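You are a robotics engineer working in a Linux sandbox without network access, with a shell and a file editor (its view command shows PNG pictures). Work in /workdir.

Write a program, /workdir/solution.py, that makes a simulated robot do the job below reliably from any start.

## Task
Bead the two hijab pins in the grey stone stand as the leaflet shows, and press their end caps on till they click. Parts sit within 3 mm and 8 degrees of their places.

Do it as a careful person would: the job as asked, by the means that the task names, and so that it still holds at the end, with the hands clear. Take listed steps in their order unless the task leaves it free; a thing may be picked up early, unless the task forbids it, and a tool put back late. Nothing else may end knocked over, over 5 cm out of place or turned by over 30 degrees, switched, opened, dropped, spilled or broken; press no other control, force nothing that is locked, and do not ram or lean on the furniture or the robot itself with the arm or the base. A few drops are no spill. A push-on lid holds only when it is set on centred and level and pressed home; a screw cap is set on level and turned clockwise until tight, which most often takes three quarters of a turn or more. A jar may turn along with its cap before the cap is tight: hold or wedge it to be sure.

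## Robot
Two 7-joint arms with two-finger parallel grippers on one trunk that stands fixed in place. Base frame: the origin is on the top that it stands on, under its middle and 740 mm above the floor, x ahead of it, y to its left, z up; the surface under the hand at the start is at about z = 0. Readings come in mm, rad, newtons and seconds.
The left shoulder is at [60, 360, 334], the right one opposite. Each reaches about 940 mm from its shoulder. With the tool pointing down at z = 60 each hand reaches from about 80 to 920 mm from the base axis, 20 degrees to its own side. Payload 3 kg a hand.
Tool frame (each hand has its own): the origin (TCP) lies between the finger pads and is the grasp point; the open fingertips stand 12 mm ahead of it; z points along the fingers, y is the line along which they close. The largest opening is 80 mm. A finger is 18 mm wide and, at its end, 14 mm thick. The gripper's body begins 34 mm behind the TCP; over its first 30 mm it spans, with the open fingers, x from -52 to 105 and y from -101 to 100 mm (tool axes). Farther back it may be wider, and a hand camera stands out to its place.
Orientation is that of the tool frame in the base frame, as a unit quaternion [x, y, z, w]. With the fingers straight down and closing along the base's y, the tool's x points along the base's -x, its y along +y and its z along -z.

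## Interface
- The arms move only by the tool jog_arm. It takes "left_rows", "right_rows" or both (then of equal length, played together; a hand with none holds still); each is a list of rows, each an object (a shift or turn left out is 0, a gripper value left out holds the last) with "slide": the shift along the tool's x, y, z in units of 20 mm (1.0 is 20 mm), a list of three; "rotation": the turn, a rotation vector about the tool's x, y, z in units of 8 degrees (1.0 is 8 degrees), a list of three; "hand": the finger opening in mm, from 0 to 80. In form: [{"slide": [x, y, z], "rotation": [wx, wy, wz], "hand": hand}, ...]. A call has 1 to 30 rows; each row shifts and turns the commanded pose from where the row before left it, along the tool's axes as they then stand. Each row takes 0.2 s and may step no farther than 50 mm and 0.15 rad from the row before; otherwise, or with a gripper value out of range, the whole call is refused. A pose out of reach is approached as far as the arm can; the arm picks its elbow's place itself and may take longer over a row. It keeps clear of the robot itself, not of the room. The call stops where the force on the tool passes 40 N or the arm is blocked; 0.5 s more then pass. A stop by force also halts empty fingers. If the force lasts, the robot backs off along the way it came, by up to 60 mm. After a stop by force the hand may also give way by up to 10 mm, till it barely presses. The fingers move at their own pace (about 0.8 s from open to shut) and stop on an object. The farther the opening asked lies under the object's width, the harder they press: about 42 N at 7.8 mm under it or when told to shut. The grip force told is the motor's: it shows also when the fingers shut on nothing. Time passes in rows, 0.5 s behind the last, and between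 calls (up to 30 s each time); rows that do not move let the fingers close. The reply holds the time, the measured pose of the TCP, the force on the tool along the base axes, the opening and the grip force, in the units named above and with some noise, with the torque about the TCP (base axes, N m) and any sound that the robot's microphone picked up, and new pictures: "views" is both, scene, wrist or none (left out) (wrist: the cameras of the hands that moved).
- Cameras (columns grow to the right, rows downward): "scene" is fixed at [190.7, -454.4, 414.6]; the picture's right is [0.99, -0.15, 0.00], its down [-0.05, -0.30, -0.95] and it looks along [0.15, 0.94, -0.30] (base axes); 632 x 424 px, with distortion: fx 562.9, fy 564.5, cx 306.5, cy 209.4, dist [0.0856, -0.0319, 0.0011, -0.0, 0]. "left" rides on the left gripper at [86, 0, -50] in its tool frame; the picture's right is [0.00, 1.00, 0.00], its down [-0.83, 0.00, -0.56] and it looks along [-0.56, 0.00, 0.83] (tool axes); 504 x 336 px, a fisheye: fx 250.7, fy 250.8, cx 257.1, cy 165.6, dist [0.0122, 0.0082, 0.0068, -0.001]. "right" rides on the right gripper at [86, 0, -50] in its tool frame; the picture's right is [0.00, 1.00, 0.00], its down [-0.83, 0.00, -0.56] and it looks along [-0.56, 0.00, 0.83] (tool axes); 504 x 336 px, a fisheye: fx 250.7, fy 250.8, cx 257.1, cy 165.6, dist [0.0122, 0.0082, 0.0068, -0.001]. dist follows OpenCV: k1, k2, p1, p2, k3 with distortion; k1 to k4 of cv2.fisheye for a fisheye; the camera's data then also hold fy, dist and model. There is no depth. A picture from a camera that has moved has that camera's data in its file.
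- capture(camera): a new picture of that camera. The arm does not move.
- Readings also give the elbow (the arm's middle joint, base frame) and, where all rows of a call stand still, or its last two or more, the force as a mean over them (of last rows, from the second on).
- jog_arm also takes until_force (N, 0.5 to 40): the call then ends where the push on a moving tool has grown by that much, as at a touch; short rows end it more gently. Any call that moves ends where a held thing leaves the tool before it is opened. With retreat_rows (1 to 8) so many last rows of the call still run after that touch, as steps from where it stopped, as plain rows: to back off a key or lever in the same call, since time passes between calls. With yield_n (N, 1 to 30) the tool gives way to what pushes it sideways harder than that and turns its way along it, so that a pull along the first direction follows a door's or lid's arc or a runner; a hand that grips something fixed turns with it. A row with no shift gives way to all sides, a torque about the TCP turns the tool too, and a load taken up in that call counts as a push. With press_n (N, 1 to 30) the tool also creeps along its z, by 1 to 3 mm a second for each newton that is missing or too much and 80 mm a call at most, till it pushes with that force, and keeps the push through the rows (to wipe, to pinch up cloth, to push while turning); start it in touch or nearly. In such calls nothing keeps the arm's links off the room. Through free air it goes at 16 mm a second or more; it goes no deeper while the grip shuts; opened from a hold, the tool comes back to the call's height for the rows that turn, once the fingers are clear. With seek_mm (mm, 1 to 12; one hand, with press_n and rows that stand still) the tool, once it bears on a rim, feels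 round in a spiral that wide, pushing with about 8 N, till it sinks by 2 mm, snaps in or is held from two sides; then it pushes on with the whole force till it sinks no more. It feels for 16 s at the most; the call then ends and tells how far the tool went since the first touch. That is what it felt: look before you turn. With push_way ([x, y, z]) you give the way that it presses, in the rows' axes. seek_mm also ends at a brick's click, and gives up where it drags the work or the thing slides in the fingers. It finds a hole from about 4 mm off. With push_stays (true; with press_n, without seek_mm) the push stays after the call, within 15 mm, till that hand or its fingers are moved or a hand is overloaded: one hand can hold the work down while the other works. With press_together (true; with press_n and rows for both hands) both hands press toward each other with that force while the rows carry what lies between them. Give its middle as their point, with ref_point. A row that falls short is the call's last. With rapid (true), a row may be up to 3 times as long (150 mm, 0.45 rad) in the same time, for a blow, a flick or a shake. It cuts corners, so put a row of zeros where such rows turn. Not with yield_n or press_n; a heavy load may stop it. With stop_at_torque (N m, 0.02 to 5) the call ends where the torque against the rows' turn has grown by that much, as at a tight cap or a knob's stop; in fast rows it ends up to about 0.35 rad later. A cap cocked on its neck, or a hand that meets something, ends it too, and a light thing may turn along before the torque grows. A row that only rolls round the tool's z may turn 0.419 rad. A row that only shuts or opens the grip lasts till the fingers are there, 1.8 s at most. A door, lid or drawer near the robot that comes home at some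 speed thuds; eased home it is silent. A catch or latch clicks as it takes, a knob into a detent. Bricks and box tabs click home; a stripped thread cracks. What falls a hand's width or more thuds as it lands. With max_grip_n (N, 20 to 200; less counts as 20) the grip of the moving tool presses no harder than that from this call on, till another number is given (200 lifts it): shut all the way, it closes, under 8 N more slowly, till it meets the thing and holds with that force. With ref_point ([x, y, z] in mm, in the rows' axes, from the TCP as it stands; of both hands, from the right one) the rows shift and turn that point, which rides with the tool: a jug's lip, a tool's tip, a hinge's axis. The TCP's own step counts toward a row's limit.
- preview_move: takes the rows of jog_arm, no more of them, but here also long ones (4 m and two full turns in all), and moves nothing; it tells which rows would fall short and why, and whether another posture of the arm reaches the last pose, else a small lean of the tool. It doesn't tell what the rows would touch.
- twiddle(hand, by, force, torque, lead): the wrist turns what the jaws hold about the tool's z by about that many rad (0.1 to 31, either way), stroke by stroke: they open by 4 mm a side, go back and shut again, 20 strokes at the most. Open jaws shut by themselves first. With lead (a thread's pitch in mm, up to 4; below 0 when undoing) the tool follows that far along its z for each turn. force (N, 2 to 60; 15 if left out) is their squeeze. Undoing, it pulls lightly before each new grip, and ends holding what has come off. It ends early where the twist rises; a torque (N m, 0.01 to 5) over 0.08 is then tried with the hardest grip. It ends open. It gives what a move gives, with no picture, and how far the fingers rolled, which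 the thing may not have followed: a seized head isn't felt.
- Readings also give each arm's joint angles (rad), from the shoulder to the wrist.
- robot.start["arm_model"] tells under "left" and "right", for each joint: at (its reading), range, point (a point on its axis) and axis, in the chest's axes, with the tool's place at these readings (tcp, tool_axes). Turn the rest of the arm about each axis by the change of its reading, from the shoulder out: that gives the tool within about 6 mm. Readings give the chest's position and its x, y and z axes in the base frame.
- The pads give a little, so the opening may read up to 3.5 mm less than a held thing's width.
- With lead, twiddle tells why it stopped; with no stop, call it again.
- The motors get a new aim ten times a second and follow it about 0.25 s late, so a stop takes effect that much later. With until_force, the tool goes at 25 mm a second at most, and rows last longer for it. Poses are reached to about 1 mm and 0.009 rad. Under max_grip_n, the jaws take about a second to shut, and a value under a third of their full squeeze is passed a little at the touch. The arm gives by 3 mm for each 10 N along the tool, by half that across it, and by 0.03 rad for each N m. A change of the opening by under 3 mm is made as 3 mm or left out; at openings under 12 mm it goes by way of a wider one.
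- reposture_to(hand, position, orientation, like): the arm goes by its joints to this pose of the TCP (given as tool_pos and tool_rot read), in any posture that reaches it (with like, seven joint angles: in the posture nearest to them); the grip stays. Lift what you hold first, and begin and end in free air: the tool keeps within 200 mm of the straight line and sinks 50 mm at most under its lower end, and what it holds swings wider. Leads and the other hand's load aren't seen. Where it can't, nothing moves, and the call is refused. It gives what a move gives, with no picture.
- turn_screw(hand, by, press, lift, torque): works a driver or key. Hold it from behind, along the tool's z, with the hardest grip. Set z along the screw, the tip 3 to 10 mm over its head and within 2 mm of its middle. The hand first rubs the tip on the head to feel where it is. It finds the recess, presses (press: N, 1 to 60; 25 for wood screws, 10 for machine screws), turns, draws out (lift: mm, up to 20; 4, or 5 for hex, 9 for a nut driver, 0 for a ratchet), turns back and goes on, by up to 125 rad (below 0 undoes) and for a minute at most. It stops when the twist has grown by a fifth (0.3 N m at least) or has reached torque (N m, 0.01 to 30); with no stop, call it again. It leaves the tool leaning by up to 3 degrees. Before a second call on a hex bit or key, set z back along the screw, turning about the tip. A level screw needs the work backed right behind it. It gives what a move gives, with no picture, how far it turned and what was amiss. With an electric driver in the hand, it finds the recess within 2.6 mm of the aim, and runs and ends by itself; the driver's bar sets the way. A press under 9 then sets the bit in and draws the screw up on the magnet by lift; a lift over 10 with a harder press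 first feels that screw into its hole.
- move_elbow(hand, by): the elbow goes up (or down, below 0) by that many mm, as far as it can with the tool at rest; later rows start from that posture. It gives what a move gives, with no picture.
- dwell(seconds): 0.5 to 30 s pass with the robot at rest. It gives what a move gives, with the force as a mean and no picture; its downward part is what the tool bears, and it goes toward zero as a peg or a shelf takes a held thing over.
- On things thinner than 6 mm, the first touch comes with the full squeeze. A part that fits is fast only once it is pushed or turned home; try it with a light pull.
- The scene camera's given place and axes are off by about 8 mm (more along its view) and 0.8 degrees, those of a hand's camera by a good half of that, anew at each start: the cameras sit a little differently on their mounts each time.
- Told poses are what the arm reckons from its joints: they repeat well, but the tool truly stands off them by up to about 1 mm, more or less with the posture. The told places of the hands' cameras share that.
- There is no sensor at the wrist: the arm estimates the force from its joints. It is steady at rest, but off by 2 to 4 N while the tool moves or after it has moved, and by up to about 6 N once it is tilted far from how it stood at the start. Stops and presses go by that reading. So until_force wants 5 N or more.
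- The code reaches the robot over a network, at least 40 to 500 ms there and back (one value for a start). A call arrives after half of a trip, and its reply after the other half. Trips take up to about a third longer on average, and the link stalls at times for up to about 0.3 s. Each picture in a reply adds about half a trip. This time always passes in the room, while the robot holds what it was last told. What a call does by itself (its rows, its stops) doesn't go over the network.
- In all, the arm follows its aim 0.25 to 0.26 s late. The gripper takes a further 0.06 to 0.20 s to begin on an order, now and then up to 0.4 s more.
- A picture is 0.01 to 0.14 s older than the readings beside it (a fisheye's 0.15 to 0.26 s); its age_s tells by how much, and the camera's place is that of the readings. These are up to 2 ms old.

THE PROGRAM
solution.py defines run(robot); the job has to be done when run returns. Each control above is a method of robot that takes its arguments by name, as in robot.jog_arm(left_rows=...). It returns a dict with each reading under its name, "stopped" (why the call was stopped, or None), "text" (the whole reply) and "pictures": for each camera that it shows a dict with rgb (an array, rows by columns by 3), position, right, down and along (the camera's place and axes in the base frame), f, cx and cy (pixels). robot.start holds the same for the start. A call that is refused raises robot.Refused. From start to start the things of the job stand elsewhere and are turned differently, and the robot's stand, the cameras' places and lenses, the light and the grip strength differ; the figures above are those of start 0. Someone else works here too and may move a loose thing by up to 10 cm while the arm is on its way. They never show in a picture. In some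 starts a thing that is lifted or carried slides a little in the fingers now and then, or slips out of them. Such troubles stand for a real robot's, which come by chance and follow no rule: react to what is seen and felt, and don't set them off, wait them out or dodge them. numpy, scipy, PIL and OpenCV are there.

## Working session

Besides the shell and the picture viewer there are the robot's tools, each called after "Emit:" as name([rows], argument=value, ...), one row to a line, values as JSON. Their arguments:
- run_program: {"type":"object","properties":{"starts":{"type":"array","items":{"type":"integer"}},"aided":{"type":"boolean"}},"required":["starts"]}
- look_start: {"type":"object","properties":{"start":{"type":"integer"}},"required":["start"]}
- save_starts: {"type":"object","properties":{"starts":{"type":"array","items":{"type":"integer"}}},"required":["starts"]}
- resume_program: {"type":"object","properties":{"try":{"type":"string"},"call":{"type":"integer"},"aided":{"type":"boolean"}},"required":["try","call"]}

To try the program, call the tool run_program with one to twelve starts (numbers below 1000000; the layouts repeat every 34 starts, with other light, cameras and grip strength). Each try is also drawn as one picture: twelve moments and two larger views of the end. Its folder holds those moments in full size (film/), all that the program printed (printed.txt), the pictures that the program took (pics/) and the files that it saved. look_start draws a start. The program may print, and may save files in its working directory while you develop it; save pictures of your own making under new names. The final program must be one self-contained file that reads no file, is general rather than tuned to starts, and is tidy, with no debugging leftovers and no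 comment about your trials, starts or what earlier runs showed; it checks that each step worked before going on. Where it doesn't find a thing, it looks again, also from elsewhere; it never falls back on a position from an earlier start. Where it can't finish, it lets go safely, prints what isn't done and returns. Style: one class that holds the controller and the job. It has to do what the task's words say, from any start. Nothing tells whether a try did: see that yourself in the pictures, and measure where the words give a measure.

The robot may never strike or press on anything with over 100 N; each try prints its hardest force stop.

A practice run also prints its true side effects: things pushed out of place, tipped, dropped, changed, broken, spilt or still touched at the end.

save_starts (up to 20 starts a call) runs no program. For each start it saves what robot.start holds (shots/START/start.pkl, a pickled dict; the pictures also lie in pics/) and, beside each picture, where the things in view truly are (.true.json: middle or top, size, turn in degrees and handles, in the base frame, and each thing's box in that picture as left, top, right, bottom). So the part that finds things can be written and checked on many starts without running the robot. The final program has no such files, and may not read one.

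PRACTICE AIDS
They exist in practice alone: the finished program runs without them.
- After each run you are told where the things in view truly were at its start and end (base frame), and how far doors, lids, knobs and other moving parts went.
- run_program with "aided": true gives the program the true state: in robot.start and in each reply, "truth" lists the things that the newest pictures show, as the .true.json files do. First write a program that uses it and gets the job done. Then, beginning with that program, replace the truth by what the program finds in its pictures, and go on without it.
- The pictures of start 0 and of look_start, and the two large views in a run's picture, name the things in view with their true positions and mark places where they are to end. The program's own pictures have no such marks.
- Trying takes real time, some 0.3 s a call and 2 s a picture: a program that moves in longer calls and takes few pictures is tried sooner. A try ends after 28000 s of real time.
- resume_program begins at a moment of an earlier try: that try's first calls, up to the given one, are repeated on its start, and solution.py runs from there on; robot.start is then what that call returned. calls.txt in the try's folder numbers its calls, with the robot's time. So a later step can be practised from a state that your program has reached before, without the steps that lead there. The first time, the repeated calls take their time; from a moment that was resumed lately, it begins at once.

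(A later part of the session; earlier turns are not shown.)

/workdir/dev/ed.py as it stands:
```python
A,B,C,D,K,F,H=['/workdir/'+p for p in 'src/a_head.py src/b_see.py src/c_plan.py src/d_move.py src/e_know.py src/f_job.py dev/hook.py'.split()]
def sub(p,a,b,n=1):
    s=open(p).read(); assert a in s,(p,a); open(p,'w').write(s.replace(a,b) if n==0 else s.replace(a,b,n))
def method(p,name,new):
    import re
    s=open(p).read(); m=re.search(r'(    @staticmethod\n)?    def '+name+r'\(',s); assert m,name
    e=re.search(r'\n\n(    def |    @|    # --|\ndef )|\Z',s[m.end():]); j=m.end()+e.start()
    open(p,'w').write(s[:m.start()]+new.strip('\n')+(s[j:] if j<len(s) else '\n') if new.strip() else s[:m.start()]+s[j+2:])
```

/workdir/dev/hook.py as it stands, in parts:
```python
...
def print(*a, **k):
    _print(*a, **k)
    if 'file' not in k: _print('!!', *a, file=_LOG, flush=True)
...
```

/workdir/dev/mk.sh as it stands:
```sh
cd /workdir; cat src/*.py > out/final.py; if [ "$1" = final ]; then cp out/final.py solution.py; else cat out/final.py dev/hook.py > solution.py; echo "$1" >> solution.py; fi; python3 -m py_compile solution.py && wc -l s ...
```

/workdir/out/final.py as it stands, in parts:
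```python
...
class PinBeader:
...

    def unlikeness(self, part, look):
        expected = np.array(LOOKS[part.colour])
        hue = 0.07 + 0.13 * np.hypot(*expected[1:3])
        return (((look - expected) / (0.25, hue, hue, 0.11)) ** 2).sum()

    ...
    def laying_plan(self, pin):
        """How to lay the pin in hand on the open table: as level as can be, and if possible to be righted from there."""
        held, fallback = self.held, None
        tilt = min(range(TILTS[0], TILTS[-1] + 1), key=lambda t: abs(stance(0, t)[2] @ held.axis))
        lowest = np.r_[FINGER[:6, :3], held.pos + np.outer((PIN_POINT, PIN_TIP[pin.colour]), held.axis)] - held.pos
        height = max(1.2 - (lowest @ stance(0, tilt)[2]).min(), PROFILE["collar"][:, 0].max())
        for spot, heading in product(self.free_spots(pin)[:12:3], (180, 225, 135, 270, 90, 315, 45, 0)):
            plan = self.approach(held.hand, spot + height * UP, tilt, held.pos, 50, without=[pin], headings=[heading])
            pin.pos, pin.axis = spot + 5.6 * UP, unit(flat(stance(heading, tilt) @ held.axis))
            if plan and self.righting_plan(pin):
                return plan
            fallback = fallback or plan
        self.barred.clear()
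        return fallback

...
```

```bash
cd /workdir; awk '/fit_part <gold cap/,/fit_part <silver cap/' runs/048_start229/log.txt | grep -v '^    \.\|hover\|calib\|tune' | cut -c1-130; echo; awk '/fit_part <gold cap/,/Both/' runs/048_start230/log.txt | grep -v '^    \.\|hover\|calib\|tune' | cut -c1-130
```

```text
[354 419s] > fit_part <gold cap [181.4 264.2   7.2] >
[354 419s] > relay <gold cap [181.4 264.2   7.2] > (<r t25 h240 c0.2 p[266. 223. 108.] y0> <r t35 h240 c0.2 p[266. 223. 108.] y0> 
[354 419s] > pick <gold cap [181.4 264.2   7.2] > <r t10 h180 c3.0 p[181. 264.   7.] y15>
[363]   inspect <gold cap [183.  264.6   7.2] > -> 0.62  TRUE [182.0, 264.0, 7.0] tilt 0
[363 437s] > grasp <gold cap [183.  264.6   7.2] > <r t10 h180 c3.0 p[181. 264.   7.] y15> [182.98 264.61   7.2 ]
!! Setback: the right hand fell short of its aim.
[368 442s] > fit_part <gold cap [183.  264.6   7.2] >
[368 442s] > relay <gold cap [183.  264.6   7.2] > (<r t25 h240 c0.3 p[266. 223. 108.] y0> <l t35 h150 c0.3 p[266. 223. 108.] y0> 
!! Setback: no hand can get at the gold cap.
[368 442s] > fit_part <gold cap None >
[368 442s] > has_landed <gold cap None >
[368 442s] > hunt <gold cap None >
[382 468s] > relay <gold cap [181.6 264.7   7.2] > (<r t25 h240 c0.3 p[266. 223. 108.] y0> <l t35 h150 c0.3 p[266. 223. 108.] y0> 
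[382 468s] > pick <gold cap [181.6 264.7   7.2] > <r t10 h180 c3.0 p[182. 265.   7.] y30>
[392]   inspect <gold cap [182.8 264.5   7.2] > -> 0.61  TRUE [182.0, 264.0, 7.0] tilt 0
[392 492s] > grasp <gold cap [182.8 264.5   7.2] > <r t10 h180 c3.0 p[182. 265.   7.] y30> [182.8 264.5   7.2]
[399 503s] > set_down <r t10 h70 c0.3 p[370. 380.   7.] y0>
[409 521s] > pick <gold cap [370.  380.    7.2] > <l t35 h190 c0.5 p[370. 380.   7.] y0>
[419]   inspect <gold cap [370.  380.    7.2] > -> 0  TRUE [276.0, 404.0, 7.0] tilt 0
[419 535s] > has_landed <gold cap None >
[419 535s] > hunt <gold cap None >
[419 535s] > hunt_on <box [261.3 250.5   0. ] 98.6 s0.83> <gold cap None > 0.30
[434]   inspect <gold cap [280.  196.4  58. ] > -> 0  TRUE [266.0, 222.0, 66.0] tilt 0
[434]   inspect <gold cap [236.8 294.   58. ] > -> 0  TRUE [258.0, 277.0, 66.0] tilt 0
[434 554s] > hunt_on <box [263.9 137.5   0. ] 9.3 s0.86> <gold cap None > 0.30
[450]   inspect <gold cap [289.8 144.7  56.3] [-0.25  0.97  0.  ]> -> 0.39  TRUE [266.0, 222.0, 66.0] tilt 0
[450]   inspect <gold cap [236.9 135.   57.2] > -> 0.32  TRUE [266.0, 222.0, 66.0] tilt 0
[450]   inspect <gold cap [301.2 165.7  57.2] > -> 0.17  TRUE [266.0, 222.0, 66.0] tilt 0
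[450]   inspect <gold cap [307.2 119.5  56.3] [-0.95 -0.33  0.  ]> -> 0.20  TRUE [266.0, 222.0, 66.0] tilt 0
[450]   inspect <gold cap [224.9 108.1  56.3] [0.99 0.13 0.  ]> -> 0.20  TRUE [266.0, 222.0, 66.0] tilt 0
[450]   inspect <gold cap [218.7 155.4  56.3] [0.98 0.18 0.  ]> -> 0.20  TRUE [266.0, 222.0, 66.0] tilt 0
[461 591s] > pick <gold cap [275.5 405.8   7.2] > <l t35 h200 c0.4 p[276. 406.   7.] y0>
[468]   inspect <gold cap [276.6 405.3   7.2] > -> 0.65  TRUE [276.0, 404.0, 7.0] tilt 0
[468 598s] > grasp <gold cap [276.6 405.3   7.2] > <l t35 h200 c0.4 p[276. 406.   7.] y0> [276.65 405.32   7.2 ]
[482]   measure_seat stand -> [265.54 222.92  52.  ]  TRUE [266.0, 223.0, 57.0] tilt 0
[482]   in_hand (<v> <v>) -> [-6.17  0.57  8.5 ]  was [-5.98 -0.    8.63] [ 0.57 -0.   -0.82] world [272.23 193.71 144.5 ] TRUE [2
[482 614s] > lower_onto <l t35 h150 c0.1 p[266. 223. 108.] y0> [-10.16   0.6   14.25] [265.54 222.92 109.  ] 1.40 7
[485 618s] > press_cap left
[490]   shows <gold cap [265.5 222.9 109. ] > -> True 
[490 624s] > fit_part <silver cap [391.8 208.3   7.2] >

[424 611s] > fit_part <gold cap None >
[424 611s] > has_landed <gold cap None >
[424 611s] > hunt <gold cap None >
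[424 611s] > survey
[455]   survey -> None <gold pin [256.8 441.7  52. ] > <silver pin [206.1 418.4  52. ] > <green bead [256.9 441.9  66. ] > <blue b
[455 652s] > relay <gold cap [134.5 503.6   7.2] > (<l t35 h200 c0.3 p[257. 442. 108.] y0> <r t35 h130 c0.4 p[257. 442. 108.] y0> 
[455 652s] > pick <gold cap [134.5 503.6   7.2] > <l t-22 h15 c4.8 p[135. 504.   7.] y30>
[468]   inspect <gold cap [137.1 503.5   7.2] > -> 0.56  TRUE [135.0, 503.0, 7.0] tilt 0
[468 688s] > grasp <gold cap [137.1 503.5   7.2] > <l t-22 h15 c4.8 p[135. 504.   7.] y30> [137.11 503.49   7.2 ]
[477 702s] > set_down <l t-20 h340 c0.3 p[340. 200.   7.] y0>
!! Setback: the gold cap slipped from the fingers.
[484 721s] > fit_part <gold cap None >
[484 721s] > has_landed <gold cap None >
[484 721s] > hunt <gold cap None >
[496 737s] > pick <gold cap [376.9 217.2   7.2] > <l t35 h190 c0.5 p[377. 217.   7.] y0>
[503]   inspect <gold cap [376.1 217.7   6.3] [-0.86  0.51  0.  ]> -> 0.57  TRUE [376.0, 217.0, 6.0] tilt 90
[503 746s] > relay <gold cap [376.1 217.7   6.3] [-0.86  0.51  0.  ]> (<l t35 h210 c0.3 p[257. 442. 108.] y0> <r t35 h130 c0.6 p[2
[503 746s] > pick <gold cap [376.1 217.7   6.3] [-0.86  0.51  0.  ]> <r t-10 h165 c4.4 p[376. 218.   6.] y0>
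[512]   inspect <gold cap [379.3 216.2   6.3] [ 0.92 -0.4   0.  ]> -> 0.61  TRUE [376.0, 217.0, 6.0] tilt 90
[512]   inspect <gold cap [376.1 217.7   6.3] [-0.86  0.51  0.  ]> -> 0.57  TRUE [376.0, 217.0, 6.0] tilt 90
[512 760s] > grasp <gold cap [376.1 217.7   6.3] [-0.86  0.51  0.  ]> <r t-10 h165 c4.4 p[376. 218.   6.] y0> [376.09 217.72   6.3
!! Setback: the fingers met something over the gold cap.
[517 768s] > fit_part <gold cap [376.1 217.7   6.3] [-0.86  0.51  0.  ]>
[517 768s] > relay <gold cap [376.1 217.7   6.3] [-0.86  0.51  0.  ]> (<l t35 h200 c0.3 p[257. 442. 108.] y0> <r t35 h130 c0.4 p[2
[517 768s] > pick <gold cap [376.1 217.7   6.3] [-0.86  0.51  0.  ]> <l t-10 h165 c4.9 p[376. 218.   6.] y0>
[527]   inspect <gold cap [379.9 215.9   6.3] [ 0.9  -0.44  0.  ]> -> 0.61  TRUE [376.0, 217.0, 6.0] tilt 90
[527 782s] > relay <gold cap [379.9 215.9   6.3] [ 0.9  -0.44  0.  ]> (<l t35 h200 c0.5 p[257. 442. 108.] y0> <r t35 h130 c0.6 p[2
[527 782s] > pick <gold cap [379.9 215.9   6.3] [ 0.9  -0.44  0.  ]> <r t10 h350 c6.6 p[380. 216.   6.] y0>
[538]   inspect <gold cap [374.1 217.3   6.3] [-0.96  0.28  0.  ]> -> 0.65  TRUE [376.0, 217.0, 6.0] tilt 90
[538]   inspect <gold cap [375.  217.2   6.3] [-0.96  0.27  0.  ]> -> 0.59  TRUE [376.0, 217.0, 6.0] tilt 90
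[538 799s] > relay <gold cap [375.  217.2   6.3] [-0.96  0.27  0.  ]> (<l t35 h200 c0.3 p[257. 442. 108.] y0> <r t35 h130 c0.5 p[2
[538 799s] > pick <gold cap [375.  217.2   6.3] [-0.96  0.27  0.  ]> <r t-22 h180 c3.6 p[375. 217.   6.] y0>
[549]   inspect <gold cap [379.4 216.5   6.3] [ 0.93 -0.37  0.  ]> -> 0.56  TRUE [376.0, 217.0, 6.0] tilt 90
[549]   inspect <gold cap [375.2 217.7   6.3] [-0.9   0.44  0.  ]> -> 0.54  TRUE [376.0, 217.0, 6.0] tilt 90
[549 816s] > grasp <gold cap [375.2 217.7   6.3] [-0.9   0.44  0.  ]> <r t-22 h180 c3.6 p[375. 217.   6.] y0> [375.19 217.66   6.3
[555 825s] > set_down <r t50 h180 c0.6 p[340. 200.  13.] y0>
[562 836s] > pick <gold cap [340.  200.    7.2] > <r t35 h190 c0.5 p[340. 200.   7.] y0>
[569]   inspect <gold cap [341.8 200.8   7.2] > -> 0.65  TRUE [342.0, 200.0, 7.0] tilt 0
[569 844s] > grasp <gold cap [341.8 200.8   7.2] > <r t35 h190 c0.5 p[340. 200.   7.] y0> [341.76 200.78   7.2 ]
[585]   measure_seat stand -> [257.16 442.23  52.  ]  TRUE [257.0, 442.0, 57.0] tilt 0
[585]   in_hand (<v> <v>) -> [-5.45  0.57  7.67]  was [-5.31  0.    7.76] [ 0.58  0.   -0.82] world [253.38 412.4  145.7 ] TRUE [2
[585 864s] > lower_onto <r t35 h130 c0.2 p[257. 442. 108.] y0> [-9.49  0.54 13.38] [257.16 442.23 109.  ] 1.40 7
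[592 874s] > press_cap right
[597]   shows <gold cap [257.2 442.2 109. ] > -> True 
[597 880s] > fit_part <silver cap None >
[597 880s] > has_landed <silver cap None >
[597 880s] > hunt <silver cap None >
[605 897s] > survey
[642]   survey -> None <gold pin [257.2 442.2  52. ] > <silver pin [206.1 418.4  52. ] > <green bead [256.9 441.9  66. ] > <blue b
[642 950s] > pick <silver cap [285.8 531.    7.2] > <l t35 h190 c4.5 p[286. 531.   7.] y0>
[651]   inspect <silver cap [286.7 531.7   7.2] > -> 0.34  TRUE [286.0, 531.0, 7.0] tilt 0
[651 972s] > grasp <silver cap [286.7 531.7   7.2] > <l t35 h190 c4.5 p[286. 531.   7.] y0> [286.74 531.69   7.2 ]
!! Setback: the left arm did not get through.
[659 987s] > fit_part <silver cap [286.7 531.7   7.2] >
!! Setback: the left arm did not get through.
[663 995s] > fit_part <silver cap [286.7 531.7   7.2] >
[663 995s] > put_aside
[663 995s] > set_down <l t35 h190 c0.5 p[340. 200.   7.] y0>
!! Setback: the silver cap has to be taken another way.
[671 1010s] > fit_part <silver cap [340.  200.    7.2] >
[671 1010s] > pick <silver cap [340.  200.    7.2] > <r t25 h260 c1.7 p[340. 200.   7.] y0>
[680]   inspect <silver cap [339.6 200.5   7.2] > -> 0.34  TRUE [340.0, 200.0, 7.0] tilt 0
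[680 1022s] > grasp <silver cap [339.6 200.5   7.2] > <r t25 h260 c1.7 p[340. 200.   7.] y0> [339.65 200.47   7.2 ]
[696]   measure_seat stand -> [205.6  418.34  52.  ]  TRUE [206.0, 418.0, 52.0] tilt 0
[696]   in_hand (<v> <v>) -> [-3.19  0.04  8.77]  was [-3.89  0.    8.45] [ 0.42 -0.   -0.91] world [212.95 391.71 135.1 ] TRUE [2
[696 1044s] > lower_onto <r t25 h160 c1.2 p[206. 418.  98.] y0> [-6.14  0.05 15.12] [205.6  418.34  99.  ] 1.40 7
[699 1050s] > press_cap right
[705]   shows <silver cap [205.6 418.3  99. ] > -> True 
!! Both pins are beaded and capped.
```

```bash
cd /workdir; sed -n '275,$p' src/b_see.py; python3 - <<'E'
import ast,re,collections
s=open('out/final.py').read(); t=ast.parse(s)
print('long',[i+1 for i,l in enumerate(s.split('\n')) if len(l)>120])
names=collections.Counter(re.findall(r'[A-Za-z_]\w*',s))
print('once',[n.name for n in ast.walk(t) if isinstance(n,ast.FunctionDef) and names[n.name]<2],[n.id for n in ast.walk(t) if isinstance(n,ast.Name) and isinstance(n.ctx,ast.Store) and names[n.id]<2])
for f in ast.walk(t):
    if isinstance(f,ast.FunctionDef):
        st={n.id for n in ast.walk(f) if isinstance(n,ast.Name) and isinstance(n.ctx,ast.Store)}|{a.arg for a in f.args.args}
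        ld={n.id for n in ast.walk(f) if isinstance(n,ast.Name) and isinstance(n.ctx,ast.Load)}
        if st-ld-{'_'}: print(f.name,st-ld-{'_'})
at=collections.Counter(n.attr for n in ast.walk(t) if isinstance(n,ast.Attribute) and isinstance(n.ctx,ast.Load))
print('attrs never read',{n.attr for n in ast.walk(t) if isinstance(n,ast.Attribute) and isinstance(n.ctx,ast.Store) and not at[n.attr]},{k.arg for n in ast.walk(t) if isinstance(n,ast.Call) and getattr(n.func,'id','')=='SimpleNamespace' for k in n.keywords if k.arg and not at[k.arg]})
E
```

```text
    def fit_box(self, box, views, span):
        pose, score = self.search(lambda p: sum(self.box_score(v, box, p) for v in views) / len(views),
                                  np.r_[box.pos[:2], box.yaw], (span, span, span / 70))
        return np.r_[pose[:2], 0], pose[2], score

    def find_box(self, shape, views):
        """The stand, the block or the board; a ringed box's yaw points from its gold to its silver end."""
        points, top = self.top_view(views, shape["size"][2])
        if shape["ring"]:
            feature, limit, count, least = np.exp(-((self.hue(top) - shape["hue"]) ** 2).sum(-1) / 0.03), 0.12, 12, 0.58
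        else:
            feature, limit, count, least = np.log(top[..., 0] + 0.05), 0.015, 1, 0.15
        allowed = self.clearance(np.dstack([points, 0 * points[..., 0]])[:, :, None], self.room[1:]) > 10
        best = None
        for pos, yaw in self.rectangles(points, feature, limit, shape["size"], allowed)[:count]:
            box = SimpleNamespace(**shape, pos=pos, yaw=yaw, marks={}, aside=0 * UP)
            if near := [v for v in views if self.sees(v, pos + box.size[2] * UP, 560)]:
                box.pos, box.yaw, box.score = self.fit_box(box, near, 6)
                if box.score > (best.score + 0.03 if best else least):
                    best, witnesses = box, near
        if best and best.ring:
            lift, radius = (0, 8.5) if shape is STAND else (6, 3.5)
            gold, silver = (self.yellowness(witnesses, self.seat(best, metal) + lift * UP, radius) for metal in PIN_TIP)
            best.yaw += np.pi * (gold < silver)
        return best

    @staticmethod
    def seat(box, metal):
        """The middle of a box's ring for the gold or the silver pin."""
        return box.pos + turn("z", box.yaw) @ (box.pitch / (-2 if metal == "gold" else 2), 0, box.size[2])

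    def yellowness(self, views, point, radius):
        ring = point + radius * self.fan(UP, 16)
        return np.mean([np.median(self.hue(self.sample(v.img, self.project(v, ring)))[:, 1]) for v in views])

    def find_room(self, views):
        """The table, the wall on the left, the leaflets ahead and the other job's things on the right."""
        points, top = self.top_view(views, 0)
        x, y, light = points[:, 0, 0], points[0, :, 1], np.log(top[..., 0] + 0.05)
        drop = gaussian_filter1d(np.median(np.gradient(light[(x > 130) & (x < 480)], axis=1), 0), 1.5)
        edge = y[np.argmin(np.where((y > 450) & (y < 725), drop, 0))]

        rise = np.clip(np.gradient(light, axis=0), 0, 0.15).astype(np.float32)
        ahead = x[(x > 440) & (x < 670)]
        best = (-1,)
        for slant in np.arange(-0.16, 0.16, 0.01):
            lines = np.dstack(np.broadcast_arrays(np.arange(len(y)), (ahead[:, None] - slant * (y - 300) - x[0]) / 2))
            fit = cv2.blur(self.sample(rise, lines), (int(LEAFLET_WIDTH / 2), 1), borderType=cv2.BORDER_CONSTANT)
            fit *= (y > edge - 400) & (y < edge - LEAFLET_WIDTH / 2 + 20)
            i, j = np.unravel_index(fit.argmax(), fit.shape)
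            best = max(best, (fit.max(), ahead[i] - slant * (y[j] - 300), y[j], slant))
        foot = np.array([best[1], best[2], 0])
        face = turn("z", best[3]) @ turn("y", np.radians(90 - LEAFLET_SLOPE))
        self.room = [TABLE, solid((400, edge + WALL_GAP + 500, 0), (2000, 500, 2000)),
                     solid(foot + face @ (96, 0, 130), (100, LEAFLET_WIDTH / 2 + 8, 180), face),
                     solid((foot[0] + LEAFLET_DEPTH + 500, 0, 0), (500, 2000, 2000))]

        hits = [hit for view in views for hit in self.discs(view, ROLL_HEIGHT, ROLL_RADIUS, 3.0, False)]
        rolls = []
        for mark in self.gather(hits, views, ROLL_HEIGHT, 8):
            near = [v for v in views if self.sees(v, mark.pos)] or views
            pos, score = self.search(lambda p: sum(self.rim(v, p, ROLL_RADIUS) for v in near) / len(near),
                                     mark.pos, (5, 5, 0), 5, 120)
            if pos[0] < foot[0] - 40 and pos[1] < edge - 400:
                rolls.append((pos[0], pos[1], score if len(near) > 2 else 0.8 * score))
        plain = [roll for roll in rolls if roll[2] > 0.31]
        if not plain:
            raise Setback("the rolled hijabs are not in sight")
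        far, row, _ = np.max(plain, 0)
        near = min(roll[0] for roll in rolls if roll[2] > 0.31 or (roll[2] > 0.17 and abs(roll[1] - row) < 8))
        radius, height = ROLL_RADIUS + 3, ROLL_HEIGHT + 3
        self.room += [solid((at, row - 500, 0), (0, 500, height), radius=radius)
                      for at in np.linspace(near, far, round((far - near) / ROLL_PITCH) + 1)]
        self.room += [solid((far + 300, row - 510, 0), (300, 500, 70)),
                      solid((foot[0] + 190, row - 510, 0), (200, 500, 270))]

long [1706]
once ['__init__'] []
unlikeness {'self'}
attrs never read set() set()
```

```bash
cd /workdir; sed -n 1706p out/final.py; cd dev; python3 - <<'E'
from ed import *
sub(K,"    def unlikeness(self, part, look):","    @staticmethod\n    def unlikeness(part, look):")
sub(F,'''"""How to lay the pin in hand on the open table: as level as can be, and if possible to be righted from there."""''','''"""How to lay the pin in hand on the open table: as level as can be, and best where it can be righted."""''')
E
cd ..; sh dev/mk.sh; awk 'length>120' out/final.py
```

```text
        """How to lay the pin in hand on the open table: as level as can be, and if possible to be righted from there."""
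1987 solution.py
```

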